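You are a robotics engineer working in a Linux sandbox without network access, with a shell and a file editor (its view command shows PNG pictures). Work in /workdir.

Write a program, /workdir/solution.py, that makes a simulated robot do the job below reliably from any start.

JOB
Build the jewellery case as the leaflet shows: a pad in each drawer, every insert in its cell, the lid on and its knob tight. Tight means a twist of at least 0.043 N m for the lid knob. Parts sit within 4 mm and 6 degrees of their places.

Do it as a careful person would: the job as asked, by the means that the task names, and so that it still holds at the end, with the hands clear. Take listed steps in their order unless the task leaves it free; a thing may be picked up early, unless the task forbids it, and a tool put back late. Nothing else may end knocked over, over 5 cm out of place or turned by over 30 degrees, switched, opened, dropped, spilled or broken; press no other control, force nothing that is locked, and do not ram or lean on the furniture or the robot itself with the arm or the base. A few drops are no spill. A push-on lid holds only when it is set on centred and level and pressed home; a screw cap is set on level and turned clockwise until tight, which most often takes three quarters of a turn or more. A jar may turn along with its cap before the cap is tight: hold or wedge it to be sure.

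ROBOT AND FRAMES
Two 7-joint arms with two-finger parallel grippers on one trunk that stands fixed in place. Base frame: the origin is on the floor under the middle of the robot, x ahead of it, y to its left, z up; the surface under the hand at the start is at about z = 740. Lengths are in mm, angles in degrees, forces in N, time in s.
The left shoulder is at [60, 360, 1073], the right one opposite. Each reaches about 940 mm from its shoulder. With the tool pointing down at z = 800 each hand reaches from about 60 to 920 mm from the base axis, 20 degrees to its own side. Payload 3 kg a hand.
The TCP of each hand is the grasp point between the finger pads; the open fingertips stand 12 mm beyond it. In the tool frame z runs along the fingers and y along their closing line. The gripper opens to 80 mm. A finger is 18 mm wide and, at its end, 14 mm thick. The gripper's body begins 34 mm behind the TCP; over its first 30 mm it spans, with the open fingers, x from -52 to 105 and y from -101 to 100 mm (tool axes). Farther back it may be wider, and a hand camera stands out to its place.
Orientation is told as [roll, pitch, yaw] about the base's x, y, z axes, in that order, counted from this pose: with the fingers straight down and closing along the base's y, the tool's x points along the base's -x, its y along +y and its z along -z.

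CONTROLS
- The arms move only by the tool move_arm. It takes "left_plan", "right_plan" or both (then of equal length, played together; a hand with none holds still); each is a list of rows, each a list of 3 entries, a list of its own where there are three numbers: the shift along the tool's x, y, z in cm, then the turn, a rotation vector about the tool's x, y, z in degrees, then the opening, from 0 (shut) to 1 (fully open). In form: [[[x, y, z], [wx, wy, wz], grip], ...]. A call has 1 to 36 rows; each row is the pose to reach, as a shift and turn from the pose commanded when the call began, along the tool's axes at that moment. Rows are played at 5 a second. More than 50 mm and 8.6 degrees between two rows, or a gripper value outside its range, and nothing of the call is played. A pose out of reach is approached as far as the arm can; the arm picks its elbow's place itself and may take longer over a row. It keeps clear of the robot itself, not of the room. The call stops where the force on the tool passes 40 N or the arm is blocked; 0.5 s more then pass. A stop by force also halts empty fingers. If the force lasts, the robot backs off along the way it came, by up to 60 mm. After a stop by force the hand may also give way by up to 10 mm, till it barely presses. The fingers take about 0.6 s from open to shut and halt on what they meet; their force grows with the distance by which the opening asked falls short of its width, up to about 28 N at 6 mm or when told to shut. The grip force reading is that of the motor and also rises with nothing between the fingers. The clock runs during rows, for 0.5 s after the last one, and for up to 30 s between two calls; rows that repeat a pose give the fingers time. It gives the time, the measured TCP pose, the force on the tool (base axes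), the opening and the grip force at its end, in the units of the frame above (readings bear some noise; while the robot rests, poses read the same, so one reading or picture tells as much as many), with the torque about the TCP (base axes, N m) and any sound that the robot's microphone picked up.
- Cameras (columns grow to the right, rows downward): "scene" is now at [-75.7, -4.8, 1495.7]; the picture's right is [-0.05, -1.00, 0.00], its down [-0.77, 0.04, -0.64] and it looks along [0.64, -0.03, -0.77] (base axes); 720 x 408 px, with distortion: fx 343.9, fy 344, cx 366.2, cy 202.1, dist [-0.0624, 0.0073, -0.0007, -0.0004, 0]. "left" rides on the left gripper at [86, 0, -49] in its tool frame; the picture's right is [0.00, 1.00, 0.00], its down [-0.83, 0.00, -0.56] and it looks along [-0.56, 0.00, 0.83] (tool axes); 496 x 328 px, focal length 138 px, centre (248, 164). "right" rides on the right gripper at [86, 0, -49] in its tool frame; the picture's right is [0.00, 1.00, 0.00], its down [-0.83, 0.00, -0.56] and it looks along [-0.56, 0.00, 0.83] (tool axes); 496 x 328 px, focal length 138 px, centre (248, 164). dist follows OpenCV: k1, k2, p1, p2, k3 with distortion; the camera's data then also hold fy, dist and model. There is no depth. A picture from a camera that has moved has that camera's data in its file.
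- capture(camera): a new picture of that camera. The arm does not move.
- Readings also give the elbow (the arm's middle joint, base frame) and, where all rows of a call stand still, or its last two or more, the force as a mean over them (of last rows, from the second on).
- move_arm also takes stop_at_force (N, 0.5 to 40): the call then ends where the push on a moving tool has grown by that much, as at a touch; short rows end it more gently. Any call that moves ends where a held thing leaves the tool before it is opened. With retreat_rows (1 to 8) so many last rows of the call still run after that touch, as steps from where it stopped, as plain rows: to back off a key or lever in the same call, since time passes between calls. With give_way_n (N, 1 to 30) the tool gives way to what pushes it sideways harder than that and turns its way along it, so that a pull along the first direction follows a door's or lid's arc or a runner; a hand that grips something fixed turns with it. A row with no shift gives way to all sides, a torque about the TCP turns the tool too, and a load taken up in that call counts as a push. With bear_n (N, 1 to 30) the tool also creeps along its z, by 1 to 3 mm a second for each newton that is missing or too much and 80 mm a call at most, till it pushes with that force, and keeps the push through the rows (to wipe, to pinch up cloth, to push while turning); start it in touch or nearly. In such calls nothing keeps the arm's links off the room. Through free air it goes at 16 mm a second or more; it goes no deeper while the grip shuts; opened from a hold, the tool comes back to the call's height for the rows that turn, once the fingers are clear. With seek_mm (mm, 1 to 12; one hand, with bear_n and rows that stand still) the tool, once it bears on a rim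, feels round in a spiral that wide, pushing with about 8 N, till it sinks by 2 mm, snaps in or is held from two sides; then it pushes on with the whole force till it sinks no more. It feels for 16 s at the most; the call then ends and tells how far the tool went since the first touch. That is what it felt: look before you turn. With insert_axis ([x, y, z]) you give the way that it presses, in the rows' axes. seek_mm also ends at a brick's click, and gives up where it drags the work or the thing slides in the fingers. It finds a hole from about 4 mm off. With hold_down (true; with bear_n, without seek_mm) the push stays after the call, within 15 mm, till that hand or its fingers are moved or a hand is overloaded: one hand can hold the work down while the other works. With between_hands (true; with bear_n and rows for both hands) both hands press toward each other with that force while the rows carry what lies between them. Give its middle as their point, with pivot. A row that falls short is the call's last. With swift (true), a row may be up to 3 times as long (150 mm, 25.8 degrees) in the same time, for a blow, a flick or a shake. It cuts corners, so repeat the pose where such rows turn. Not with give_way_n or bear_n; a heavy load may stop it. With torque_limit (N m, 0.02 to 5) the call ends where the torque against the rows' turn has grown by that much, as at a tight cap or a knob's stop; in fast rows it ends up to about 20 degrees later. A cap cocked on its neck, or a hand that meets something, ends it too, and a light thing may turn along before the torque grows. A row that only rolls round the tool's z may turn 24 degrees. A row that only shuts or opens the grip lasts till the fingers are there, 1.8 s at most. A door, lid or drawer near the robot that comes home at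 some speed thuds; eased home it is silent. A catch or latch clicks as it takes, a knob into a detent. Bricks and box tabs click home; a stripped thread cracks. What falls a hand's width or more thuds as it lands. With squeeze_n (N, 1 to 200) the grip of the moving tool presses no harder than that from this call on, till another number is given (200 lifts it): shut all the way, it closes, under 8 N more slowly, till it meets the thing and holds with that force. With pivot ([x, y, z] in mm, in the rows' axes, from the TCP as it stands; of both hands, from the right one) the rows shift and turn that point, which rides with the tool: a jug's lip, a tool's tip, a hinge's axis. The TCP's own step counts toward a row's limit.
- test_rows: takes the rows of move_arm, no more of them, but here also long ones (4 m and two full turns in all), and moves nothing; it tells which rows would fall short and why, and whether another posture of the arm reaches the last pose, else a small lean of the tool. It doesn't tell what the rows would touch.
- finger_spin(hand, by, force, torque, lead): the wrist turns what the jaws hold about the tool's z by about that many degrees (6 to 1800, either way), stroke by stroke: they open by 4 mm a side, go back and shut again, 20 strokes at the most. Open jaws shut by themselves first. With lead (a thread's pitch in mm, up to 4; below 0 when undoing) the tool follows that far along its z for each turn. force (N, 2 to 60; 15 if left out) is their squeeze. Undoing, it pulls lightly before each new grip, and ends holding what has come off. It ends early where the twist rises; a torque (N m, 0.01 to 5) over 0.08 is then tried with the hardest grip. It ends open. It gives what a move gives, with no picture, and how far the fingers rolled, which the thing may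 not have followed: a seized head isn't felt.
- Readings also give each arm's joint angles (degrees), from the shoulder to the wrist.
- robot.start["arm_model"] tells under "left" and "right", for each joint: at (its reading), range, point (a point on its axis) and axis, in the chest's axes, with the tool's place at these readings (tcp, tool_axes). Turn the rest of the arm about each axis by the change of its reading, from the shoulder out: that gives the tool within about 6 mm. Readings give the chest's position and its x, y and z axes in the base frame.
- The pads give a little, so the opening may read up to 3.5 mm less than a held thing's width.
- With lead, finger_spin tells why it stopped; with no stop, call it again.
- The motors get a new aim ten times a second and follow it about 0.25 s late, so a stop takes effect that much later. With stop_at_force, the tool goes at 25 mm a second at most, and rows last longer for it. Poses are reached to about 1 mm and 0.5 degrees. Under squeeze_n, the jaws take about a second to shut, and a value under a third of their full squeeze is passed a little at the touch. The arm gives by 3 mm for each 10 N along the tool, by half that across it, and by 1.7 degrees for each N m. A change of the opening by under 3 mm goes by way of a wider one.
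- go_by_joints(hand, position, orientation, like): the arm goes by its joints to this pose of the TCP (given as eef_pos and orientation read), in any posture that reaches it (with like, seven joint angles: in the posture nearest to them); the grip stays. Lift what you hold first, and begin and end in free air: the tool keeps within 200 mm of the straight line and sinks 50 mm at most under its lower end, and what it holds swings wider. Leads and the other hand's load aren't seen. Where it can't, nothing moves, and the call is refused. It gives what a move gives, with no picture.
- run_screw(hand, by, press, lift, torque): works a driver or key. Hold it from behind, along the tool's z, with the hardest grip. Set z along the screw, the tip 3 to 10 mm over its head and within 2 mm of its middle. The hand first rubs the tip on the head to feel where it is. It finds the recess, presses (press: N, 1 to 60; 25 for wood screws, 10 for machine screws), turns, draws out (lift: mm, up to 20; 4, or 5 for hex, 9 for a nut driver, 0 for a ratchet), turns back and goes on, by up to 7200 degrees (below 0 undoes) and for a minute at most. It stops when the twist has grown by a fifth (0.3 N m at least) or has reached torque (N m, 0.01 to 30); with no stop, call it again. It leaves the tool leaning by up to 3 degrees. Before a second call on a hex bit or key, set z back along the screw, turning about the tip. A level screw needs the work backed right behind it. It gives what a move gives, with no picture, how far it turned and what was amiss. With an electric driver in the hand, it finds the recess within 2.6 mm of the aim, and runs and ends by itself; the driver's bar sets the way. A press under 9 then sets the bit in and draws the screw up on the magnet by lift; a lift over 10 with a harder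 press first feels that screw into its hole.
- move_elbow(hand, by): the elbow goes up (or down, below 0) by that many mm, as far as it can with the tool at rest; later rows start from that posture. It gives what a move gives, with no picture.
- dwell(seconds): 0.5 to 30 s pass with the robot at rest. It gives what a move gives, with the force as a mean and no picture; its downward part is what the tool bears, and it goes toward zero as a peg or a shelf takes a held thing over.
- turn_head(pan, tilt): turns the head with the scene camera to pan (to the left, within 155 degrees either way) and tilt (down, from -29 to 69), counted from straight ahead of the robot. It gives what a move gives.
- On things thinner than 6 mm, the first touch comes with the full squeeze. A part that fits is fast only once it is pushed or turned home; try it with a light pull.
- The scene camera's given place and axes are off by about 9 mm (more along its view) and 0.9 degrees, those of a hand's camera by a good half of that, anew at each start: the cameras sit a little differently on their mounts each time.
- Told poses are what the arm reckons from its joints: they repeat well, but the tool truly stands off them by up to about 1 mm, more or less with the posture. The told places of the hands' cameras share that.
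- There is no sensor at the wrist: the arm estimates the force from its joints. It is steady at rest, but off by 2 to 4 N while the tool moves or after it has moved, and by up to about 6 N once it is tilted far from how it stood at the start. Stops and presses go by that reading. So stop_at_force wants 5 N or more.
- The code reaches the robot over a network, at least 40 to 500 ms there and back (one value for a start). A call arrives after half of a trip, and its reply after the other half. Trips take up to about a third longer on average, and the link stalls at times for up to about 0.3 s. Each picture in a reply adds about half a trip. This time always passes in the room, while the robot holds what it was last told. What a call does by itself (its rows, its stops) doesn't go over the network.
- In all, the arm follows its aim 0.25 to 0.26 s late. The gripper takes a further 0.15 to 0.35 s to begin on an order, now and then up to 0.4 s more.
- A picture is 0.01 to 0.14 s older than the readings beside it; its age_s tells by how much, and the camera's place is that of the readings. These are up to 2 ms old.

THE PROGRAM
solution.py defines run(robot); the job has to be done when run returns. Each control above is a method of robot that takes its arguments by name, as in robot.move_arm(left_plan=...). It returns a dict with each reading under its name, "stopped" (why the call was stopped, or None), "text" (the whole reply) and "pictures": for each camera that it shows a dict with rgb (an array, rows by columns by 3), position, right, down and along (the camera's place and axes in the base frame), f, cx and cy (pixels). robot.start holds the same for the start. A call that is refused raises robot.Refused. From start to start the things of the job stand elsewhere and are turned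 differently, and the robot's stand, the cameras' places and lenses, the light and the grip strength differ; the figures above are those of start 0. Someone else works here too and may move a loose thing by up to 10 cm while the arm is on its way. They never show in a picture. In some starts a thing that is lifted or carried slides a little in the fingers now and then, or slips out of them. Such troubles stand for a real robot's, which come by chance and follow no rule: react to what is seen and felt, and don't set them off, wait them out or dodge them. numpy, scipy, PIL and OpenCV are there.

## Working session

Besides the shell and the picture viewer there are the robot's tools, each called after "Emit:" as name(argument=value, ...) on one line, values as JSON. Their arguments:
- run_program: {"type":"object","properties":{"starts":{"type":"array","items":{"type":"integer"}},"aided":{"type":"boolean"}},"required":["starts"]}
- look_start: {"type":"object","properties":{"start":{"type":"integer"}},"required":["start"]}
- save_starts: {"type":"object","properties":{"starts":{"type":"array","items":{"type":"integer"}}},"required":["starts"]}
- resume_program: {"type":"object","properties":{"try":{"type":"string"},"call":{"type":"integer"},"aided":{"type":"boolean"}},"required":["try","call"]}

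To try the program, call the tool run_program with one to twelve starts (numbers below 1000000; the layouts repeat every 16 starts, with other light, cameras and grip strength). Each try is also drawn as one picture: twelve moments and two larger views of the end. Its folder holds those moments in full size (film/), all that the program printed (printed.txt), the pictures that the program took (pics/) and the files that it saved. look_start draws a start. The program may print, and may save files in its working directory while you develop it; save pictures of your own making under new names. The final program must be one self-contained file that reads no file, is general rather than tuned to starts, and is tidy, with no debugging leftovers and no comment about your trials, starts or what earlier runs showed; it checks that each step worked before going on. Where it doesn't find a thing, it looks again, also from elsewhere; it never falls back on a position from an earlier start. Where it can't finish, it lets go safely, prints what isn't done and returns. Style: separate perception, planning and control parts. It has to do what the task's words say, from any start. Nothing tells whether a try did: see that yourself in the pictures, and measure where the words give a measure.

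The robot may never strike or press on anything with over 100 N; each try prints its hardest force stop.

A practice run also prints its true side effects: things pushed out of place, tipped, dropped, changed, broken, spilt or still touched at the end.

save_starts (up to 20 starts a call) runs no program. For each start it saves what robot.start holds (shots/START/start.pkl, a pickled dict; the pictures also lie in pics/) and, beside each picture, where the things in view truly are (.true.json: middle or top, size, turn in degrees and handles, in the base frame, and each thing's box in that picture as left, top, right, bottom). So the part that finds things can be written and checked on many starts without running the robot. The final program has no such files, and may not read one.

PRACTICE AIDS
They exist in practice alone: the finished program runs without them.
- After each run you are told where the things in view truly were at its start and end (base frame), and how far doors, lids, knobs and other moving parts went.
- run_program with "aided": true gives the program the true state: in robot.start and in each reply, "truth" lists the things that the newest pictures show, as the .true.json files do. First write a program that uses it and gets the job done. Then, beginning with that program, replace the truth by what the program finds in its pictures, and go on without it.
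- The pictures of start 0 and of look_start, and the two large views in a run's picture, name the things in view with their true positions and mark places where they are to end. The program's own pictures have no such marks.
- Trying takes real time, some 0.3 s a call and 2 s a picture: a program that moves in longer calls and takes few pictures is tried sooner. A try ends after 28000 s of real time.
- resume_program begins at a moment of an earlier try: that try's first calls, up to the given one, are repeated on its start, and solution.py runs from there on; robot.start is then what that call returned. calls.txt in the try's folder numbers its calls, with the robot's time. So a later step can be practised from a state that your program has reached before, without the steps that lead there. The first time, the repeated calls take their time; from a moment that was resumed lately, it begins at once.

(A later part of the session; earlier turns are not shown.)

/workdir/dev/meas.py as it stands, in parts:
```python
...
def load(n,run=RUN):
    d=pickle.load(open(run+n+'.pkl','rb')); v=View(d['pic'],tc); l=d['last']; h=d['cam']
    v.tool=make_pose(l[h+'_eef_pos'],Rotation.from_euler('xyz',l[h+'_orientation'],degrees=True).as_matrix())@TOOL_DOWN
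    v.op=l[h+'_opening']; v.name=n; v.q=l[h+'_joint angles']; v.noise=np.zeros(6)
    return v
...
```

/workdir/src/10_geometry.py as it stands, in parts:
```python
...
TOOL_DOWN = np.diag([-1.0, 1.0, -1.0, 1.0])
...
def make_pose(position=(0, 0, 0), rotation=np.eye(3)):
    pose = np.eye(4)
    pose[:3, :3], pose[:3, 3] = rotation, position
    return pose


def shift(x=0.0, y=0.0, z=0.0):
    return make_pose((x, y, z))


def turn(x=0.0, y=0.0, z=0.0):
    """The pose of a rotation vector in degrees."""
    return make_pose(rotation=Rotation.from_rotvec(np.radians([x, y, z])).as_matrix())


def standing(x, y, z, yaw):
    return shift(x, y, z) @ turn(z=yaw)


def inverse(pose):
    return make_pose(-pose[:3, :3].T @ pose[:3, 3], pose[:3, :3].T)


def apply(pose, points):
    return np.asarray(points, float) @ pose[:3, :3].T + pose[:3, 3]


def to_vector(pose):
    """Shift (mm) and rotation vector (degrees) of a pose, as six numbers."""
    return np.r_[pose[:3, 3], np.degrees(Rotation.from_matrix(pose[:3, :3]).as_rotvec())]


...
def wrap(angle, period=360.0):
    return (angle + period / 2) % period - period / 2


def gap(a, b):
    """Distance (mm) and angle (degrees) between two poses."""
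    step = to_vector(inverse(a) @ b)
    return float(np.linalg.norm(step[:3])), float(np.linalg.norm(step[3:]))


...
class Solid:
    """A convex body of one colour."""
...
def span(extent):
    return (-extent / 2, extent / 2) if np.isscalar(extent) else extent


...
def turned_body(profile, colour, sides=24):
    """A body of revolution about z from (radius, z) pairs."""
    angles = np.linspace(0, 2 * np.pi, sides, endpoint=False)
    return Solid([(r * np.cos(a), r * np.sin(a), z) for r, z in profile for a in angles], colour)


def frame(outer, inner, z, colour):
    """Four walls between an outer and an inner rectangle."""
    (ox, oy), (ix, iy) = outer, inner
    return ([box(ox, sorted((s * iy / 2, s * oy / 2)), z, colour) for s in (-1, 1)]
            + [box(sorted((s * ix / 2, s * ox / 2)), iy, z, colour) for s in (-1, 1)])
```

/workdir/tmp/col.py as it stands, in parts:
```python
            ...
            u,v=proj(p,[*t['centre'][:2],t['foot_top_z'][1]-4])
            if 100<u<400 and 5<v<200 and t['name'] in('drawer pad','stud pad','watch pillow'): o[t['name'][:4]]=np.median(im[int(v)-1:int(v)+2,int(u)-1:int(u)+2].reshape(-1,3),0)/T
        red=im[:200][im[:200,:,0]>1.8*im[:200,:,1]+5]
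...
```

View /workdir/tmp/a.png

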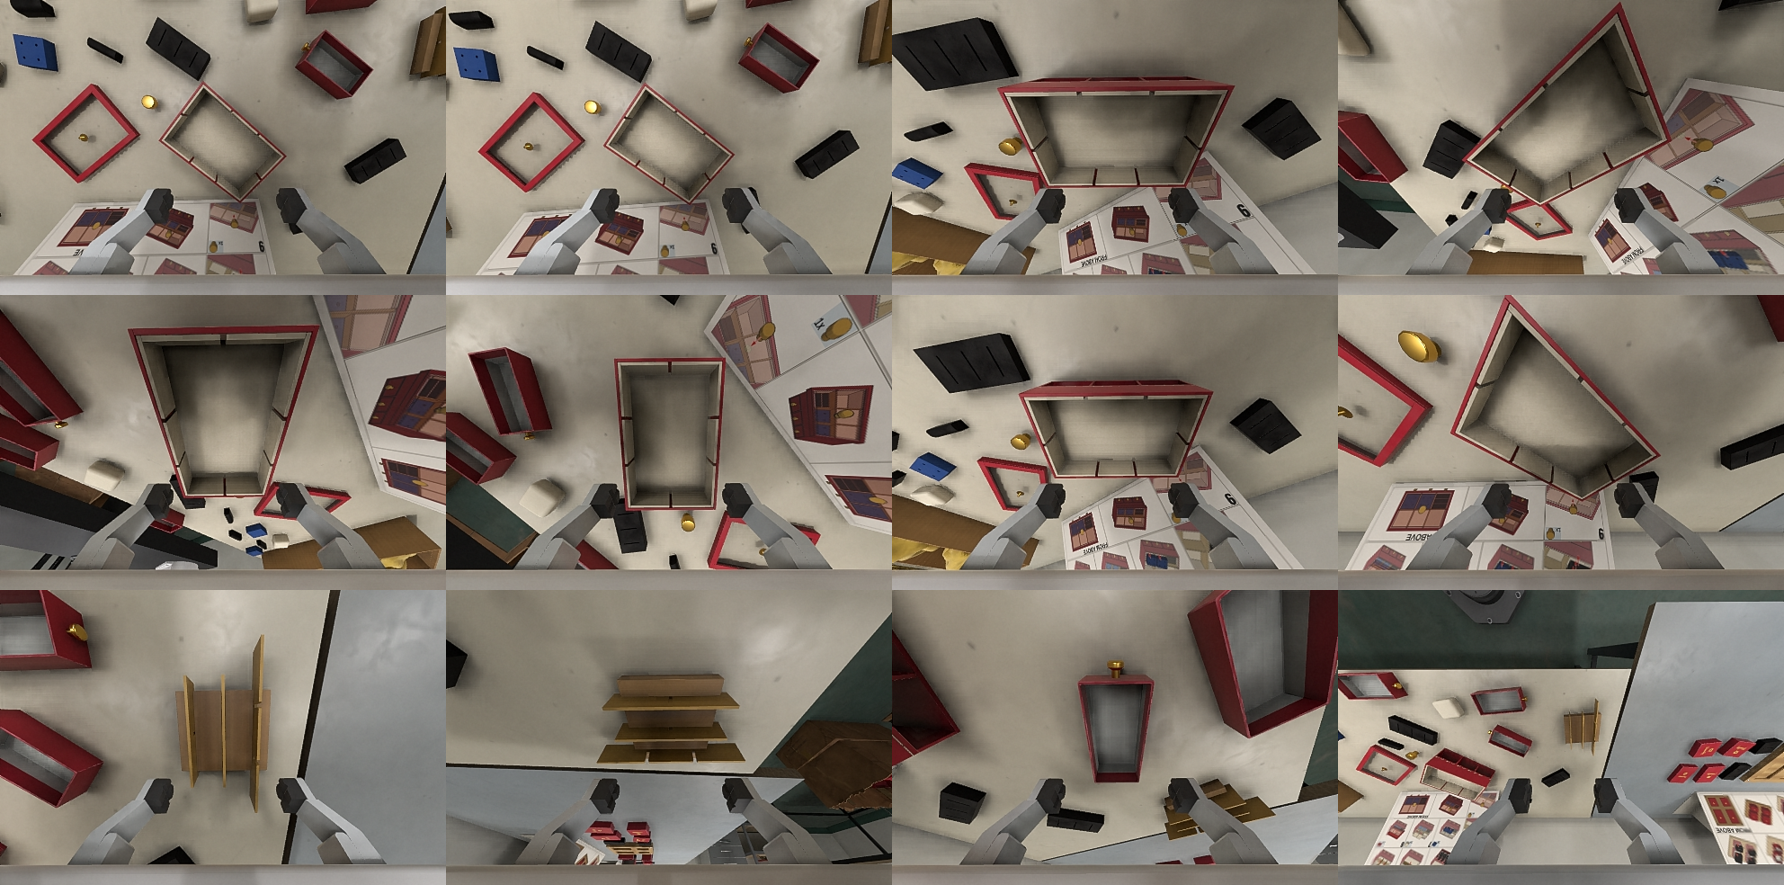

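```bash
cd /workdir; cat > src/20_models.py <<'E'

# ========================================================================================== models

TABLE_Z = 740.0
TIP = 12.0              # the fingertips stand this far beyond the TCP
FULL_OPENING = 80.0


class Shape:
    """A kind of part: its solids, its main colour and the turns about z that leave it the same."""

    def __init__(self, name, solids, colour=None, symmetry=(0, 180)):
        self.name, self.solids, self.colour, self.symmetry = name, solids, colour, symmetry
        self.vertices = np.concatenate([solid.vertices for solid in solids])
        self.size = np.ptp(self.vertices, axis=0)
        self.height = self.size[2]
        self.radius = np.linalg.norm(self.vertices[:, :2], axis=1).max()


class Thing:
    """A shape at a pose. A thing with a host (a drawer, the case, a hand) rides with it."""

    def __init__(self, shape, pose, host=None):
        self.shape, self.host, self.seat = shape, host, pose

    @property
    def pose(self):
        return self.seat if self.host is None else self.host.pose @ self.seat

    @pose.setter
    def pose(self, pose):
        self.seat = pose if self.host is None else inverse(self.host.pose) @ pose

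    @property
    def position(self):
        return self.pose[:3, 3]

    def ride(self, host):
        pose = self.pose
        self.host = host
        self.pose = pose

    def rides(self, other):
        return self.host is not None and (self.host is other or self.host.rides(other))


CASE_SIZE = np.array([167.8, 109.8, 68.6])
TRAY_SIZE = CASE_SIZE[:2] - 12.0
TRAY_FLOOR, SLOT_X, SLOT_WIDTH = 38.6, 26.5, 4.0
BAY_FLOOR, BAY_PITCH = 3.0, 55.0
DRAWER_SIZE, DRAWER_FLOOR = np.array([50.4, 105.8, 28.8]), 2.0
LID_TOP, STUD_TOP, LID_SKIRT = 12.6, 21.5, 8.0


def case_shape():
    length, width, height = CASE_SIZE
    x, y, lining = length / 2 - 3, width / 2 - 3, (TRAY_FLOOR, height - 0.9)
    solids = frame((length, width), (2 * x, 2 * y), (0, height), "red") + [box(2 * x, 2 * y, (0, TRAY_FLOOR), "cream")]
    near, far = SLOT_X - SLOT_WIDTH / 2, SLOT_X + SLOT_WIDTH / 2
    for side in (-1, 1):
        for piece in ((-x, -far), (-near, near), (far, x)):
            solids.append(box(piece, sorted((side * y, side * (y - 3))), lining, "cream"))
        for piece in ((3 - y, -SLOT_WIDTH / 2), (SLOT_WIDTH / 2, y - 3)):
            solids.append(box(sorted((side * x, side * (x - 3))), piece, lining, "cream"))
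    return Shape("case", solids, "red", (0,))


def drawer_shape():
    width, length, height = DRAWER_SIZE
    inner = (width - 3.5, length - 3.5)
    solids = frame((width, length), inner, (0, height), "red") + [box(*inner, (0, DRAWER_FLOOR), "grey")]
    solids += frame(inner, (inner[0] - 0.4, inner[1] - 0.4), (DRAWER_FLOOR, 16), "grey")
    for profile in ([(3, 0), (3, 6.8)], [(5.5, 6.8), (5.5, 10.7)]):
        handle = turned_body(profile, "wood", 16).vertices
        solids.append(Solid(apply(shift(0, -length / 2, 14.7) @ turn(x=90), handle), "wood"))
    return Shape("drawer", solids, "red", (0,))


def lid_shape():
    solids = frame((174, 117), (153.4, 96.4), (LID_TOP - 3, LID_TOP), "red")
    solids += frame((174, 117), (169, 112), (0, LID_TOP - 3), "red")
    solids += [turned_body([(7.6, 12.4), (7.6, 13.0)], "wood"),
               turned_body([(2.5, 13.0), (2.5, STUD_TOP - 2), (0.7, STUD_TOP)], "wood", 12)]
    return Shape("lid", solids, "red")


def knob_shape():
    solids = [turned_body([(6.9, 0), (6.9, 10.9)], "wood"),
              turned_body([(10.6, 10.9), (11.6, 11.9), (11.6, 21.9), (10.6, 22.9)], "wood")]
    return Shape("knob", solids, "wood", tuple(range(0, 360, 30)))


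def roll_shape():
    arc = [(7.25 * np.cos(a), 12.2 + 4.5 * np.sin(a)) for a in np.linspace(0, np.pi, 9)]
    section = [(-7.25, 0), (7.25, 0)] + arc
    return Shape("ring roll", [Solid([(x, y, z) for x in span(48.1) for y, z in section], "dark")], "dark")


def pillow_shape():
    size, radius = np.array([48.6, 46.3, 25.8]), 7.3
    angles = np.linspace(0, np.pi / 2, 4)
    corner = np.array([(np.cos(e) * np.cos(a), np.cos(e) * np.sin(a), np.sin(e)) for e in angles for a in angles])
    vertices = np.concatenate([(size / 2 - radius + radius * corner) * signs
                               for signs in itertools.product((-1, 1), repeat=3)])
    return Shape("watch pillow", [Solid(np.unique(vertices.round(4), axis=0) + (0, 0, size[2] / 2), "pillow")], "pillow")


def hand_shape(opening):
    """The fingers and the gripper's body, a little larger than they are, in the tool frame."""
    outline = [(11, -2, 15), (11, 16, 15), (13, -2, -10), (13, 20, -10), (14, -2, -40), (14, 30, -40)]
    fingers = [Solid([(sign * x, side * (opening / 2 + y), z) for sign in (-1, 1) for x, y, z in outline], "hand")
               for side in (-1, 1)]
    return Shape("hand", fingers + [box((-52, 24), 210, (-100, -31), "hand")])


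CASE, DRAWER, LID, KNOB = case_shape(), drawer_shape(), lid_shape(), knob_shape()
ROLL, PILLOW = roll_shape(), pillow_shape()
PAD = Shape("drawer pad", [box(45.0, 100.4, (0, 15.7), "dark")], "dark")
STUD_PAD = Shape("stud pad", [box(47.9, 45.7, (0, 15.8), "blue")], "blue")
LONG_DIVIDER = Shape("long divider", [box(160.0, 2.4, (0, 28), "wood")], "wood")
SHORT_DIVIDER = Shape("short divider", [box(102.3, 2.4, (0, 28), "wood")], "wood")
RACK = Shape("rack", [box(84.4, 94.7, (0, 15), "wood")], "wood", (0,))
RACK_SEATS = [(LONG_DIVIDER, shift(0, 32, 5)), (SHORT_DIVIDER, shift(0, 0, 5)), (SHORT_DIVIDER, shift(0, -32, 5))]
FULL_RACK = Shape("full rack", RACK.solids + [Solid(apply(seat, shape.vertices), "wood") for shape, seat in RACK_SEATS],
                  "wood", (0,))
E
python - <<'E'
import pickle,numpy as np
s=pickle.load(open('/workdir/shots/3/start.pkl','rb'))
print([k for k in s]); print(s['arm_model']['left'] if len(str(s['arm_model']['left']))<1500 else str(s['arm_model']['left'])[:1500])
print({k:(v if k!='rgb' else v.shape) for k,v in s['pictures']['left'].items()})
print(s['left_eef_pos'],s['left_orientation'],s['chest position'])
for i in range(16):
    s=pickle.load(open(f'/workdir/shots/{i}/start.pkl','rb'))
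    print(i,s['left_eef_pos'],s['right_eef_pos'],s['chest position'],s['pictures']['left']['f'],np.round(np.array(s['pictures']['left']['position'])-s['left_eef_pos'],1))
E
```

```text
['stopped', 'text', 't', 'left_eef_pos', 'left_orientation', 'left_wrist_force', 'left_wrist_torque', 'left_opening', 'left_gripper_force', 'left_joint angles', 'left_elbow', 'right_eef_pos', 'right_orientation', 'right_wrist_force', 'right_wrist_torque', 'right_opening', 'right_gripper_force', 'right_joint angles', 'right_elbow', 'chest position', 'chest axes', 'head pan, tilt', 'pictures', 'arm_model']
{'at': [1.6, -4.86, 3.1, 125.94, 0.31, 58.96, 4.51], 'range': [[-164.0, 164.0], [-99.0, 99.0], [-164.0, 164.0], [6.0, 174.0], [-164.0, 164.0], [-33.0, 179.0], [-209.0, 119.0]], 'point': [[60.0, 360.0, 0.0], [60.0, 360.0, 0.0], [33.2, 360.7, 314.9], [115.2, 354.0, 321.8], [485.4, 324.3, 194.2], [485.4, 324.3, 194.2], [573.1, 317.3, 87.2]], 'axis': [[0.0, 0.0, -1.0], [0.0279, 0.9996, 0.0], [0.0847, -0.0024, -0.9964], [0.0816, 0.9967, 0.0046], [-0.8537, 0.0675, 0.5163], [0.0788, 0.9969, -0.0001], [0.0008, 0.0, 1.0]], 'slides': [False, False, False, False, False, False, False], 'tcp': [573.0, 317.3, -12.8], 'tool_axes': [[-1.0, 0.0002, 0.0008], [0.0002, 1.0, 0.0], [-0.0008, 0.0, -1.0]]}
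{'position': array([ 487.4,  316.7, 1110.4]), 'right': array([-4.0e-04,  1.0e+00,  1.8e-03]), 'down': array([ 8.274e-01, -7.000e-04,  5.616e-01]), 'along': array([ 0.5616,  0.0018, -0.8274]), 'f': 138.2, 'cx': 248.0, 'cy': 164.0, 'age_s': 0.048, 'rgb': (328, 496, 3)}
[572.7, 317.6, 1060.2] [0.0, 0.0, 0.0] [0.0, -0.0, 1073.0]
0 [406.7, 55.2, 1090.9] [468.6, -374.4, 1098.2] [0.0, 0.0, 1072.8] 138.2 [-87.2   0.2  49.9]
1 [510.2, 314.0, 1067.9] [520.7, -220.9, 1031.8] [0.1, -0.0, 1073.0] 138.2 [-85.6   0.7  49.6]
2 [614.5, 193.4, 1066.7] [618.1, -276.1, 1070.2] [-0.0, -0.0, 1072.9] 138.2 [-86.4  -0.8  49.9]
3 [572.7, 317.6, 1060.2] [650.7, -233.0, 1064.5] [0.0, -0.0, 1073.0] 138.2 [-85.3  -0.9  50.2]
4 [641.8, 197.1, 1076.7] [518.0, -223.3, 1068.5] [0.3, 0.1, 1073.0] 138.2 [-87.    0.1  50.1]
5 [462.0, 304.2, 1045.6] [608.0, -138.8, 1055.9] [-0.1, -0.1, 1072.8] 138.2 [-87.3  -0.1  50.4]
6 [523.2, 202.8, 1083.7] [585.6, -319.6, 1020.3] [-0.2, 0.0, 1073.0] 138.2 [-85.5  -0.8  50.1]
7 [586.2, 147.0, 1026.8] [494.8, -313.9, 1089.1] [-0.1, -0.0, 1073.1] 138.2 [-86.6   0.9  49.9]
8 [542.6, 169.1, 1054.0] [439.7, -289.4, 1014.7] [-0.1, 0.0, 1073.0] 138.2 [-86.9   0.   50.1]
9 [533.1, 161.4, 1050.1] [578.2, -265.5, 1081.2] [-0.0, 0.1, 1073.0] 138.2 [-86.8  -1.1  49.9]
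10 [609.0, 314.8, 1037.5] [640.1, -238.4, 1063.6] [-0.0, 0.2, 1073.0] 138.2 [-84.8  -0.4  50. ]
11 [589.0, 106.2, 1010.3] [432.6, -302.1, 1020.1] [0.1, -0.0, 1073.1] 138.2 [-85.2   0.6  49.8]
12 [561.9, 300.1, 1096.5] [527.7, -263.3, 1067.2] [-0.0, 0.1, 1073.1] 138.2 [-84.6  -0.1  49.9]
13 [572.4, 308.3, 1007.4] [601.3, -200.4, 1042.1] [-0.0, 0.1, 1073.0] 138.2 [-86.5   0.7  50.1]
14 [548.6, 143.6, 1019.2] [619.5, -278.7, 1044.3] [0.1, -0.0, 1073.1] 138.2 [-86.6  -1.2  50.2]
15 [478.4, 203.5, 1043.6] [522.6, -323.7, 1098.8] [0.0, 0.0, 1073.0] 138.2 [-87.2   0.8  50.3]
```

```bash
cd /workdir; cat >> src/10_geometry.py <<'E'


def tool_pose(position, yaw, pitch=0.0):
    """The tool pointing down and turned by yaw; a positive pitch lifts the camera's side."""
    return make_pose(position) @ turn(z=yaw) @ turn(y=pitch) @ TOOL_DOWN


def tool_yaw(pose):
    axes = pose @ TOOL_DOWN
    return float(np.degrees(np.arctan2(axes[1, 0] - axes[0, 1], axes[0, 0] + axes[1, 1])))
E
cat > src/40_reach.py <<'E'

# ======================================================================================== planning

LONGEST_STRETCH = 695.0


class Reach:
    """Which tool poses an arm can take, and the ways between them."""

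    def __init__(self, start, name):
        model = start["arm_model"][name]
        self.shoulder = np.add(start["chest position"], model["point"][1])
        self.side = 1.0 if name == "left" else -1.0
        low, high = model["range"][6]
        self.wrist_middle, self.wrist_span = (low + high) / 2, (high - low) / 2

    def bearing(self, pose):
        x, y = pose[:2, 3] - self.shoulder[:2]
        return np.degrees(np.arctan2(y, x))

    def wrist_turn(self, pose):
        """The last joint's angle, counted from the middle of its range."""
        return wrap(tool_yaw(pose) - self.bearing(pose) - self.wrist_middle)

    def stretch(self, pose):
        """The distance from the shoulder to the wrist."""
        axis = pose[:3, 2]
        to_flange = pose[:3, 3] - 210 * axis - self.shoulder
        outward = to_flange - (to_flange @ axis) * axis
        return np.linalg.norm(to_flange - 88 * outward / np.linalg.norm(outward))

    def cost(self, pose):
        """Grows as the pose nears the arm's limits; infinite beyond them."""
        stretch, wrist_room = self.stretch(pose), self.wrist_span - abs(self.wrist_turn(pose))
        if not 270 < stretch < LONGEST_STRETCH or wrist_room < 14:
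            return np.inf
        return max(0.0, stretch - 620) / 60 + max(0.0, 35 - wrist_room) / 20

    def leg(self, start, goal, step=45.0):
        """Rows on a straight line that speed up and slow down gently, turning the way the wrist allows."""
        yaws = [self.wrist_turn(pose) + self.bearing(pose) + self.wrist_middle for pose in (start, goal)]
        ends = np.array([np.r_[to_vector(turn(z=-yaw) @ pose @ TOOL_DOWN)[3:5], yaw, pose[:3, 3]]
                         for yaw, pose in zip(yaws, (start, goal))])
        change = ends[1] - ends[0]
        count = int(np.ceil(max(np.linalg.norm(change[3:]) / step, np.linalg.norm(change[:3]) / 7.5, 1)))
        speeds = np.convolve(np.ones(count), np.ones(min(count, 3)))
        states = ends[0] + np.cumsum(speeds)[:, None] / speeds.sum() * change
        return [standing(*state[3:], state[2]) @ turn(*state[:2]) @ TOOL_DOWN for state in states]
E
cat > src/50_arm.py <<'E'

# ========================================================================================= control


class Trouble(Exception):
    """A step didn't work."""


class Arm:
    """One arm with its gripper and its camera."""

    def __init__(self, robot, name):
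        self.robot, self.name = robot, name
        self.reach = Reach(robot.start, name)
        self.tool = Thing(hand_shape(FULL_OPENING), np.eye(4))
        self.read(robot.start)
        self.aim, self.grip = self.pose, min(self.opening, FULL_OPENING)
        self.camera = Camera(robot.start["pictures"][name], self.pose)

    def read(self, reply):
        angles = Rotation.from_euler("xyz", reply[self.name + "_orientation"], degrees=True)
        self.pose = self.tool.pose = make_pose(reply[self.name + "_eef_pos"], angles.as_matrix()) @ TOOL_DOWN
        self.opening = reply[self.name + "_opening"]
        self.force = np.array(reply[self.name + "_wrist_force"], float)
        self.reply = reply

    def play(self, poses, grip=None, **options):
        """Plays rows through the poses. True if the last one was reached without a stop."""
        self.grip = self.grip if grip is None else float(np.clip(grip, 0, FULL_OPENING))
        while poses:
            rows = []
            for pose in poses[:36]:
                step = to_vector(inverse(self.aim) @ pose)
                rows.append([(step[:3] / 10).tolist(), step[3:].tolist(), self.grip / FULL_OPENING])
                if np.linalg.norm(step[3:]) > 130:
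                    break
            self.read(self.robot.move_arm(**{self.name + "_plan": rows}, **options))
            self.aim, poses = poses[len(rows) - 1], poses[len(rows):]
            distance, angle = gap(self.aim, self.pose)
            if self.reply["stopped"] or distance > 6 or angle > 3:
                self.aim = self.pose
                return False
        return True

    def go(self, *goals, grip=None, step=45.0, rest=0, **options):
        """Straight legs through the goals, with so many still rows at the end."""
        poses = [self.aim]
        for goal in goals:
            poses += self.reach.leg(poses[-1], goal, step)
        return self.play(poses[1:] + [poses[-1]] * rest, grip, **options)

    def look(self):
        picture = self.robot.capture(camera=self.name)["pictures"][self.name]
        return self.camera.view(picture, self.pose, self.opening)
E
cat > dev/e4.py <<'E'
import pickle
class Camera:
    def __init__(s,*a): pass
    def view(s,p,pose,op): return dict(pic=p,pose=pose,op=op)
SURVEY = [(600, 200, 960, 90, -10), (620, 130, 1020, 0, 15), (620, 400, 1020, 0, 15), (600, 250, 960, -90, 0), (600, 230, 960, -180, 10)]
def run(robot):
    arms=[Arm(robot,n) for n in('left','right')]
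    park=lambda a:tool_pose((400,a.reach.side*540,1050),0)
    arms[1].go(park(arms[1]))
    out=[]
    for a in arms:
        s=a.reach.side
        for x,y,z,yaw,p in SURVEY:
            g=tool_pose((x,s*y,z),s*yaw,p)
            ok=a.go(g,rest=3,grip=0 if x==620 and y==400 else 80)
            if not ok: print(a.name,yaw,a.reply['text'][:200])
            v=a.look(); v['arm']=a.name; v['q']=a.reply[a.name+'_joint angles']; out.append(v)
            print(round(a.reach.wrist_turn(g)+a.reach.wrist_middle-v['q'][6]),end=' ')
        a.go(park(a))
    pickle.dump(dict(views=out,start={k:v for k,v in robot.start.items()}),open('survey.pkl','wb'))
E
cat src/10_geometry.py src/20_models.py src/40_reach.py src/50_arm.py dev/e4.py > solution.py; python -c "import solution"
```

```text
(no output)
```

Emit:
run_program(starts=[0,1,2,3,4,5,6,7])

```text
start 0: the program ran to its end; ended at 59 s after 26 calls; force stops 0; side effects: none; picture: runs/006_start0/film.png
truly, at the start (base frame, mm): jewellery case middle [618.0, -116.0, 774.0], turned 87.0 degrees; small drawer middle [503.0, -53.0, 755.0], turned 10.0 degrees; drawer pad middle [677.0, 41.0, 748.0], turned -125.0 degrees; small drawer middle [399.0, 26.0, 755.0], turned -15.0 degrees; drawer pad middle [642.0, 149.0, 748.0], turned 88.0 degrees; small drawer middle [456.0, 169.0, 755.0], turned 158.0 degrees; drawer pad middle [613.0, 236.0, 748.0], turned 100.0 degrees; long divider middle [542.0, 377.0, 759.0], turned 1.0 degrees; short divider middle [543.0, 345.0, 759.0], turned 1.0 degrees; short divider middle [544.0, 313.0, 759.0], turned 1.0 degrees; ring roll middle [659.0, -529.0, 748.0], turned -33.0 degrees; ring roll middle [406.0, -405.0, 748.0], turned -30.0 degrees; ring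 roll middle [524.0, -454.0, 748.0], turned 70.0 degrees; watch pillow middle [410.0, -89.0, 753.0], turned 120.0 degrees; stud pad middle [469.0, -321.0, 748.0], turned -170.0 degrees; watch pillow middle [486.0, -207.0, 753.0], turned -3.0 degrees
truly, at the end (base frame, mm): jewellery case middle [618.0, -116.0, 774.0], turned 87.0 degrees; small drawer middle [503.0, -53.0, 755.0], turned 10.0 degrees; drawer pad middle [677.0, 41.0, 748.0], turned -125.0 degrees; small drawer middle [399.0, 26.0, 755.0], turned -15.0 degrees; drawer pad middle [642.0, 149.0, 748.0], turned 88.0 degrees; small drawer middle [456.0, 169.0, 755.0], turned 158.0 degrees; drawer pad middle [613.0, 236.0, 748.0], turned 100.0 degrees; long divider middle [542.0, 377.0, 759.0], turned 1.0 degrees; short divider middle [543.0, 345.0, 759.0], turned 1.0 degrees; short divider middle [544.0, 313.0, 759.0], turned 1.0 degrees; ring roll middle [659.0, -529.0, 748.0], turned -33.0 degrees; ring roll middle [406.0, -405.0, 748.0], turned -30.0 degrees; ring roll middle [524.0, -454.0, 748.0], turned 70.0 degrees; watch pillow middle [410.0, -89.0, 753.0], turned 120.0 degrees; stud pad middle [469.0, -321.0, 748.0], turned -170.0 degrees; watch pillow middle [486.0, -207.0, 753.0], turned -3.0 degrees
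-10 0 -1 -2 -7 -225 -47 5 153 right -180 t: 53.5
left_eef_pos: [399.7, 540.1, 1050.0]
left_orientation: [-0.2, -0.1, -0.1]
left_wrist_force: [0.2, 0.2, -1.1]
left_wrist_torque: [-0.02, 0.02, -0.07]
left_opening: 79.9
left_gripper_force: 0.1

-312

start 1: the program ran to its end; ended at 62 s after 26 calls; force stops 0; side effects: none; picture: runs/006_start1/film.png
truly, at the start (base frame, mm): jewellery case middle [712.0, 83.0, 774.0], turned -131.0 degrees; small drawer middle [429.0, 3.0, 755.0], turned -179.0 degrees; drawer pad middle [550.0, 7.0, 748.0], turned 146.0 degrees; small drawer middle [463.0, 281.0, 755.0], turned -175.0 degrees; drawer pad middle [876.0, 251.0, 748.0], turned 107.0 degrees; small drawer middle [579.0, 269.0, 755.0], turned -33.0 degrees; drawer pad middle [756.0, 397.0, 748.0], turned 37.0 degrees; long divider middle [541.0, 507.0, 759.0], turned 4.0 degrees; short divider middle [543.0, 475.0, 759.0], turned 4.0 degrees; short divider middle [545.0, 443.0, 759.0], turned 4.0 degrees; ring roll middle [485.0, -230.0, 748.0], turned -90.0 degrees; ring roll middle [504.0, -352.0, 748.0], turned 85.0 degrees; ring roll middle [548.0, -122.0, 748.0], turned -117.0 degrees; watch pillow middle [482.0, 144.0, 753.0], turned -81.0 degrees; stud pad middle [551.0, -246.0, 748.0], turned -98.0 degrees; watch pillow middle [572.0, -350.0, 753.0], turned -123.0 degrees
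truly, at the end (base frame, mm): jewellery case middle [712.0, 83.0, 774.0], turned -131.0 degrees; small drawer middle [429.0, 3.0, 755.0], turned -179.0 degrees; drawer pad middle [550.0, 7.0, 748.0], turned 146.0 degrees; small drawer middle [463.0, 281.0, 755.0], turned -175.0 degrees; drawer pad middle [876.0, 251.0, 748.0], turned 107.0 degrees; small drawer middle [579.0, 269.0, 755.0], turned -33.0 degrees; drawer pad middle [756.0, 397.0, 748.0], turned 37.0 degrees; long divider middle [541.0, 507.0, 759.0], turned 4.0 degrees; short divider middle [543.0, 475.0, 759.0], turned 4.0 degrees; short divider middle [545.0, 443.0, 759.0], turned 4.0 degrees; ring roll middle [485.0, -230.0, 748.0], turned -90.0 degrees; ring roll middle [504.0, -352.0, 748.0], turned 85.0 degrees; ring roll middle [548.0, -122.0, 748.0], turned -117.0 degrees; watch pillow middle [482.0, 144.0, 753.0], turned -81.0 degrees; stud pad middle [551.0, -246.0, 748.0], turned -98.0 degrees; watch pillow middle [572.0, -350.0, 753.0], turned -123.0 degrees
-13 -3 -3 -4 -9 -225 -47 5 153 right -180 t: 55.6
left_eef_pos: [399.7, 539.6, 1049.9]
left_orientation: [-0.1, -0.1, -0.1]
left_wrist_force: [0.0, -1.3, 1.1]
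left_wrist_torque: [0.18, -0.02, 0.08]
left_opening: 79.5
left_gripper_force: 0.0
l
-312

start 2: the program ran to its end; ended at 60 s after 26 calls; force stops 0; side effects: none; picture: runs/006_start2/film.png
truly, at the start (base frame, mm): jewellery case middle [752.0, 15.0, 774.0], turned 171.0 degrees; small drawer middle [496.0, 66.0, 755.0], turned 115.0 degrees; drawer pad middle [630.0, 166.0, 748.0], turned -90.0 degrees; small drawer middle [501.0, 194.0, 755.0], turned -88.0 degrees; drawer pad middle [575.0, -124.0, 748.0], turned 152.0 degrees; small drawer middle [539.0, 297.0, 755.0], turned -97.0 degrees; drawer pad middle [802.0, 175.0, 748.0], turned 140.0 degrees; long divider middle [667.0, 429.0, 759.0], turned -3.0 degrees; short divider middle [665.0, 397.0, 759.0], turned -3.0 degrees; short divider middle [663.0, 365.0, 759.0], turned -3.0 degrees; ring roll middle [449.0, -491.0, 748.0], turned -78.0 degrees; ring roll middle [767.0, -393.0, 748.0], turned -104.0 degrees; ring roll middle [441.0, -195.0, 748.0], turned 121.0 degrees; watch pillow middle [607.0, -427.0, 753.0], turned 170.0 degrees; stud pad middle [451.0, -35.0, 748.0], turned 33.0 degrees; watch pillow middle [547.0, -255.0, 753.0], turned -99.0 degrees
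truly, at the end (base frame, mm): jewellery case middle [752.0, 15.0, 774.0], turned 171.0 degrees; small drawer middle [496.0, 66.0, 755.0], turned 115.0 degrees; drawer pad middle [630.0, 166.0, 748.0], turned -90.0 degrees; small drawer middle [501.0, 194.0, 755.0], turned -88.0 degrees; drawer pad middle [575.0, -124.0, 748.0], turned 152.0 degrees; small drawer middle [539.0, 297.0, 755.0], turned -97.0 degrees; drawer pad middle [802.0, 175.0, 748.0], turned 140.0 degrees; long divider middle [667.0, 429.0, 759.0], turned -3.0 degrees; short divider middle [665.0, 397.0, 759.0], turned -3.0 degrees; short divider middle [663.0, 365.0, 759.0], turned -3.0 degrees; ring roll middle [449.0, -491.0, 748.0], turned -78.0 degrees; ring roll middle [767.0, -393.0, 748.0], turned -104.0 degrees; ring roll middle [441.0, -195.0, 748.0], turned 121.0 degrees; watch pillow middle [607.0, -427.0, 753.0], turned 170.0 degrees; stud pad middle [451.0, -35.0, 748.0], turned 33.0 degrees; watch pillow middle [547.0, -255.0, 753.0], turned -99.0 degrees
-10 1 -1 -2 -7 -225 -47 5 153 right -180 t: 53.9
left_eef_pos: [400.0, 540.0, 1050.5]
left_orientation: [-0.1, 0.0, -0.2]
left_wrist_force: [0.9, -0.2, -1.4]
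left_wrist_torque: [0.18, -0.02, 0.02]
left_opening: 80.1
left_gripper_force: 0.0
l
-312

start 3: the program ran to its end; ended at 65 s after 26 calls; force stops 0; side effects: none; picture: runs/006_start3/film.png
truly, at the start (base frame, mm): jewellery case middle [695.0, -9.0, 774.0], turned -147.0 degrees; small drawer middle [485.0, 4.0, 755.0], turned -92.0 degrees; drawer pad middle [715.0, 158.0, 748.0], turned -100.0 degrees; small drawer middle [482.0, 223.0, 755.0], turned -90.0 degrees; drawer pad middle [622.0, 285.0, 748.0], turned -35.0 degrees; small drawer middle [467.0, 92.0, 755.0], turned 107.0 degrees; drawer pad middle [448.0, 398.0, 748.0], turned 21.0 degrees; long divider middle [594.0, 479.0, 759.0], turned 4.0 degrees; short divider middle [595.0, 447.0, 759.0], turned 4.0 degrees; short divider middle [597.0, 415.0, 759.0], turned 4.0 degrees; ring roll middle [409.0, -243.0, 748.0], turned -54.0 degrees; ring roll middle [439.0, -323.0, 748.0], turned -118.0 degrees; ring roll middle [757.0, -459.0, 748.0], turned 161.0 degrees; watch pillow middle [421.0, -101.0, 753.0], turned 152.0 degrees; stud pad middle [587.0, -396.0, 748.0], turned 148.0 degrees; watch pillow middle [456.0, -429.0, 753.0], turned -29.0 degrees
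truly, at the end (base frame, mm): jewellery case middle [695.0, -9.0, 774.0], turned -147.0 degrees; small drawer middle [485.0, 4.0, 755.0], turned -92.0 degrees; drawer pad middle [715.0, 158.0, 748.0], turned -100.0 degrees; small drawer middle [482.0, 223.0, 755.0], turned -90.0 degrees; drawer pad middle [622.0, 285.0, 748.0], turned -35.0 degrees; small drawer middle [467.0, 92.0, 755.0], turned 107.0 degrees; drawer pad middle [448.0, 398.0, 748.0], turned 21.0 degrees; long divider middle [594.0, 479.0, 759.0], turned 4.0 degrees; short divider middle [595.0, 447.0, 759.0], turned 4.0 degrees; short divider middle [597.0, 415.0, 759.0], turned 4.0 degrees; ring roll middle [409.0, -243.0, 748.0], turned -54.0 degrees; ring roll middle [439.0, -323.0, 748.0], turned -118.0 degrees; ring roll middle [757.0, -459.0, 748.0], turned 161.0 degrees; watch pillow middle [421.0, -101.0, 753.0], turned 152.0 degrees; stud pad middle [587.0, -396.0, 748.0], turned 148.0 degrees; watch pillow middle [456.0, -429.0, 753.0], turned -29.0 degrees
-12 -1 -2 -3 -8 -225 -47 5 153 right -180 t: 58.7
left_eef_pos: [400.8, 539.6, 1049.9]
left_orientation: [-0.1, 0.0, -0.1]
left_wrist_force: [0.4, -0.5, 0.8]
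left_wrist_torque: [0.14, 0.13, 0.07]
left_opening: 79.5
left_gripper_force: 0.1
lef
-312

start 4: the program ran to its end; ended at 66 s after 26 calls; force stops 0; side effects: none; picture: runs/006_start4/film.png
truly, at the start (base frame, mm): jewellery case middle [707.0, -214.0, 774.0], turned -1.0 degrees; small drawer middle [507.0, -23.0, 755.0], turned -89.0 degrees; drawer pad middle [759.0, -14.0, 748.0], turned -172.0 degrees; small drawer middle [651.0, -87.0, 755.0], turned -91.0 degrees; drawer pad middle [635.0, 77.0, 748.0], turned 172.0 degrees; small drawer middle [478.0, 251.0, 755.0], turned -103.0 degrees; drawer pad middle [818.0, 170.0, 748.0], turned -9.0 degrees; long divider middle [633.0, 336.0, 759.0], turned 2.0 degrees; short divider middle [634.0, 304.0, 759.0], turned 2.0 degrees; short divider middle [635.0, 272.0, 759.0], turned 2.0 degrees; ring roll middle [698.0, -606.0, 748.0], turned -132.0 degrees; ring roll middle [693.0, -382.0, 748.0], turned 30.0 degrees; ring roll middle [567.0, -187.0, 748.0], turned 1.0 degrees; watch pillow middle [466.0, -255.0, 753.0], turned -138.0 degrees; stud pad middle [599.0, -404.0, 748.0], turned 49.0 degrees; watch pillow middle [524.0, -132.0, 753.0], turned 89.0 degrees
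truly, at the end (base frame, mm): jewellery case middle [707.0, -214.0, 774.0], turned -1.0 degrees; small drawer middle [507.0, -23.0, 755.0], turned -89.0 degrees; drawer pad middle [759.0, -14.0, 748.0], turned -172.0 degrees; small drawer middle [651.0, -87.0, 755.0], turned -91.0 degrees; drawer pad middle [635.0, 77.0, 748.0], turned 172.0 degrees; small drawer middle [478.0, 251.0, 755.0], turned -103.0 degrees; drawer pad middle [818.0, 170.0, 748.0], turned -9.0 degrees; long divider middle [633.0, 336.0, 759.0], turned 2.0 degrees; short divider middle [634.0, 304.0, 759.0], turned 2.0 degrees; short divider middle [635.0, 272.0, 759.0], turned 2.0 degrees; ring roll middle [698.0, -606.0, 748.0], turned -132.0 degrees; ring roll middle [693.0, -382.0, 748.0], turned 30.0 degrees; ring roll middle [567.0, -187.0, 748.0], turned 1.0 degrees; watch pillow middle [466.0, -255.0, 753.0], turned -138.0 degrees; stud pad middle [599.0, -404.0, 748.0], turned 49.0 degrees; watch pillow middle [524.0, -132.0, 753.0], turned 89.0 degrees
-10 1 -1 -2 -7 -225 -47 5 153 right -180 t: 58.8
left_eef_pos: [400.1, 539.6, 1050.1]
left_orientation: [0.0, 0.2, 0.0]
left_wrist_force: [-0.1, -0.5, 0.0]
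left_wrist_torque: [-0.06, -0.13, 0.03]
left_opening: 79.6
left_gripper_force: 0.1
le
-312

start 5: the program ran to its end; ended at 64 s after 26 calls; force stops 0; side effects: none; picture: runs/006_start5/film.png
truly, at the start (base frame, mm): jewellery case middle [768.0, 106.0, 774.0], turned 85.0 degrees; small drawer middle [622.0, 205.0, 755.0], turned 72.0 degrees; drawer pad middle [699.0, 403.0, 748.0], turned 44.0 degrees; small drawer middle [493.0, 295.0, 755.0], turned -92.0 degrees; drawer pad middle [754.0, 275.0, 748.0], turned 133.0 degrees; small drawer middle [533.0, 371.0, 755.0], turned -86.0 degrees; drawer pad middle [598.0, 50.0, 748.0], turned 111.0 degrees; long divider middle [520.0, 527.0, 759.0], turned 9.0 degrees; short divider middle [525.0, 496.0, 759.0], turned 9.0 degrees; short divider middle [530.0, 464.0, 759.0], turned 9.0 degrees; ring roll middle [518.0, -250.0, 748.0], turned 162.0 degrees; ring roll middle [804.0, -367.0, 748.0], turned 136.0 degrees; ring roll middle [553.0, -70.0, 748.0], turned -113.0 degrees; watch pillow middle [463.0, 112.0, 753.0], turned 49.0 degrees; stud pad middle [481.0, -96.0, 748.0], turned -39.0 degrees; watch pillow middle [491.0, -176.0, 753.0], turned -168.0 degrees
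truly, at the end (base frame, mm): jewellery case middle [768.0, 106.0, 774.0], turned 85.0 degrees; small drawer middle [622.0, 205.0, 755.0], turned 72.0 degrees; drawer pad middle [699.0, 403.0, 748.0], turned 44.0 degrees; small drawer middle [493.0, 295.0, 755.0], turned -92.0 degrees; drawer pad middle [754.0, 275.0, 748.0], turned 133.0 degrees; small drawer middle [533.0, 371.0, 755.0], turned -86.0 degrees; drawer pad middle [598.0, 50.0, 748.0], turned 111.0 degrees; long divider middle [520.0, 527.0, 759.0], turned 9.0 degrees; short divider middle [525.0, 496.0, 759.0], turned 9.0 degrees; short divider middle [530.0, 464.0, 759.0], turned 9.0 degrees; ring roll middle [518.0, -250.0, 748.0], turned 162.0 degrees; ring roll middle [804.0, -367.0, 748.0], turned 136.0 degrees; ring roll middle [553.0, -70.0, 748.0], turned -113.0 degrees; watch pillow middle [463.0, 112.0, 753.0], turned 49.0 degrees; stud pad middle [481.0, -96.0, 748.0], turned -39.0 degrees; watch pillow middle [491.0, -176.0, 753.0], turned -168.0 degrees
-13 -3 -3 -5 -9 -225 -47 5 152 right -180 t: 56.9
left_eef_pos: [399.9, 540.0, 1050.0]
left_orientation: [-0.2, 0.1, 0.1]
left_wrist_force: [0.1, 0.9, -0.3]
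left_wrist_torque: [-0.18, -0.01, 0.13]
left_opening: 80.0
left_gripper_force: 0.1
le
-312

start 6: the program ran to its end; ended at 64 s after 26 calls; force stops 0; side effects: none; picture: runs/006_start6/film.png
truly, at the start (base frame, mm): jewellery case middle [446.0, -12.0, 774.0], turned 106.0 degrees; small drawer middle [431.0, 162.0, 755.0], turned -113.0 degrees; drawer pad middle [711.0, 87.0, 748.0], turned -172.0 degrees; small drawer middle [488.0, 281.0, 755.0], turned -129.0 degrees; drawer pad middle [606.0, -8.0, 748.0], turned -26.0 degrees; small drawer middle [364.0, 307.0, 755.0], turned -179.0 degrees; drawer pad middle [617.0, 228.0, 748.0], turned 35.0 degrees; long divider middle [477.0, 461.0, 759.0], turned 4.0 degrees; short divider middle [479.0, 429.0, 759.0], turned 4.0 degrees; short divider middle [482.0, 397.0, 759.0], turned 4.0 degrees; ring roll middle [393.0, -412.0, 748.0], turned 84.0 degrees; ring roll middle [639.0, -435.0, 748.0], turned -37.0 degrees; ring roll middle [342.0, -295.0, 748.0], turned -150.0 degrees; watch pillow middle [464.0, -214.0, 753.0], turned -133.0 degrees; stud pad middle [704.0, -14.0, 748.0], turned 80.0 degrees; watch pillow middle [377.0, -211.0, 753.0], turned 128.0 degrees
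truly, at the end (base frame, mm): jewellery case middle [446.0, -12.0, 774.0], turned 106.0 degrees; small drawer middle [431.0, 162.0, 755.0], turned -113.0 degrees; drawer pad middle [711.0, 87.0, 748.0], turned -172.0 degrees; small drawer middle [488.0, 281.0, 755.0], turned -129.0 degrees; drawer pad middle [606.0, -8.0, 748.0], turned -26.0 degrees; small drawer middle [364.0, 307.0, 755.0], turned -179.0 degrees; drawer pad middle [617.0, 228.0, 748.0], turned 35.0 degrees; long divider middle [477.0, 461.0, 759.0], turned 4.0 degrees; short divider middle [479.0, 429.0, 759.0], turned 4.0 degrees; short divider middle [482.0, 397.0, 759.0], turned 4.0 degrees; ring roll middle [393.0, -412.0, 748.0], turned 84.0 degrees; ring roll middle [639.0, -435.0, 748.0], turned -37.0 degrees; ring roll middle [342.0, -295.0, 748.0], turned -150.0 degrees; watch pillow middle [464.0, -214.0, 753.0], turned -133.0 degrees; stud pad middle [704.0, -14.0, 748.0], turned 80.0 degrees; watch pillow middle [377.0, -211.0, 753.0], turned 128.0 degrees
-11 -1 -2 -3 -8 -225 -47 5 153 right -180 t: 56.6
left_eef_pos: [399.9, 539.7, 1049.4]
left_orientation: [-0.1, 0.2, 0.0]
left_wrist_force: [-0.4, 0.0, 1.1]
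left_wrist_torque: [-0.04, 0.0, 0.13]
left_opening: 80.1
left_gripper_force: 0.1
left
-312

start 7: the program ran to its end; ended at 67 s after 26 calls; force stops 0; side effects: none; picture: runs/006_start7/film.png
truly, at the start (base frame, mm): jewellery case middle [664.0, -50.0, 774.0], turned -179.0 degrees; small drawer middle [666.0, 68.0, 755.0], turned 94.0 degrees; drawer pad middle [821.0, -60.0, 748.0], turned 54.0 degrees; small drawer middle [564.0, 209.0, 755.0], turned 172.0 degrees; drawer pad middle [814.0, 110.0, 748.0], turned -167.0 degrees; small drawer middle [691.0, 220.0, 755.0], turned 0.0 degrees; drawer pad middle [854.0, 298.0, 748.0], turned -124.0 degrees; long divider middle [695.0, 411.0, 759.0], turned 27.0 degrees; short divider middle [710.0, 383.0, 759.0], turned 27.0 degrees; short divider middle [725.0, 354.0, 759.0], turned 27.0 degrees; ring roll middle [583.0, -483.0, 748.0], turned -69.0 degrees; ring roll middle [648.0, -146.0, 748.0], turned 92.0 degrees; ring roll middle [674.0, -444.0, 748.0], turned -29.0 degrees; watch pillow middle [560.0, -258.0, 753.0], turned 107.0 degrees; stud pad middle [594.0, -170.0, 748.0], turned 97.0 degrees; watch pillow middle [567.0, -389.0, 753.0], turned -97.0 degrees
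truly, at the end (base frame, mm): jewellery case middle [664.0, -50.0, 774.0], turned -179.0 degrees; small drawer middle [666.0, 68.0, 755.0], turned 94.0 degrees; drawer pad middle [821.0, -60.0, 748.0], turned 54.0 degrees; small drawer middle [564.0, 209.0, 755.0], turned 172.0 degrees; drawer pad middle [814.0, 110.0, 748.0], turned -167.0 degrees; small drawer middle [691.0, 220.0, 755.0], turned 0.0 degrees; drawer pad middle [854.0, 298.0, 748.0], turned -124.0 degrees; long divider middle [695.0, 411.0, 759.0], turned 27.0 degrees; short divider middle [710.0, 383.0, 759.0], turned 27.0 degrees; short divider middle [725.0, 354.0, 759.0], turned 27.0 degrees; ring roll middle [583.0, -483.0, 748.0], turned -69.0 degrees; ring roll middle [648.0, -146.0, 748.0], turned 92.0 degrees; ring roll middle [674.0, -444.0, 748.0], turned -29.0 degrees; watch pillow middle [560.0, -258.0, 753.0], turned 107.0 degrees; stud pad middle [594.0, -170.0, 748.0], turned 97.0 degrees; watch pillow middle [567.0, -389.0, 753.0], turned -97.0 degrees
-9 1 0 -2 -7 -225 -47 5 153 right -180 t: 60.4
left_eef_pos: [400.2, 540.0, 1049.8]
left_orientation: [-0.1, -0.1, -0.2]
left_wrist_force: [1.4, 0.9, -0.5]
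left_wrist_torque: [-0.28, 0.15, -0.09]
left_opening: 80.1
left_gripper_force: 0.0

-312
```

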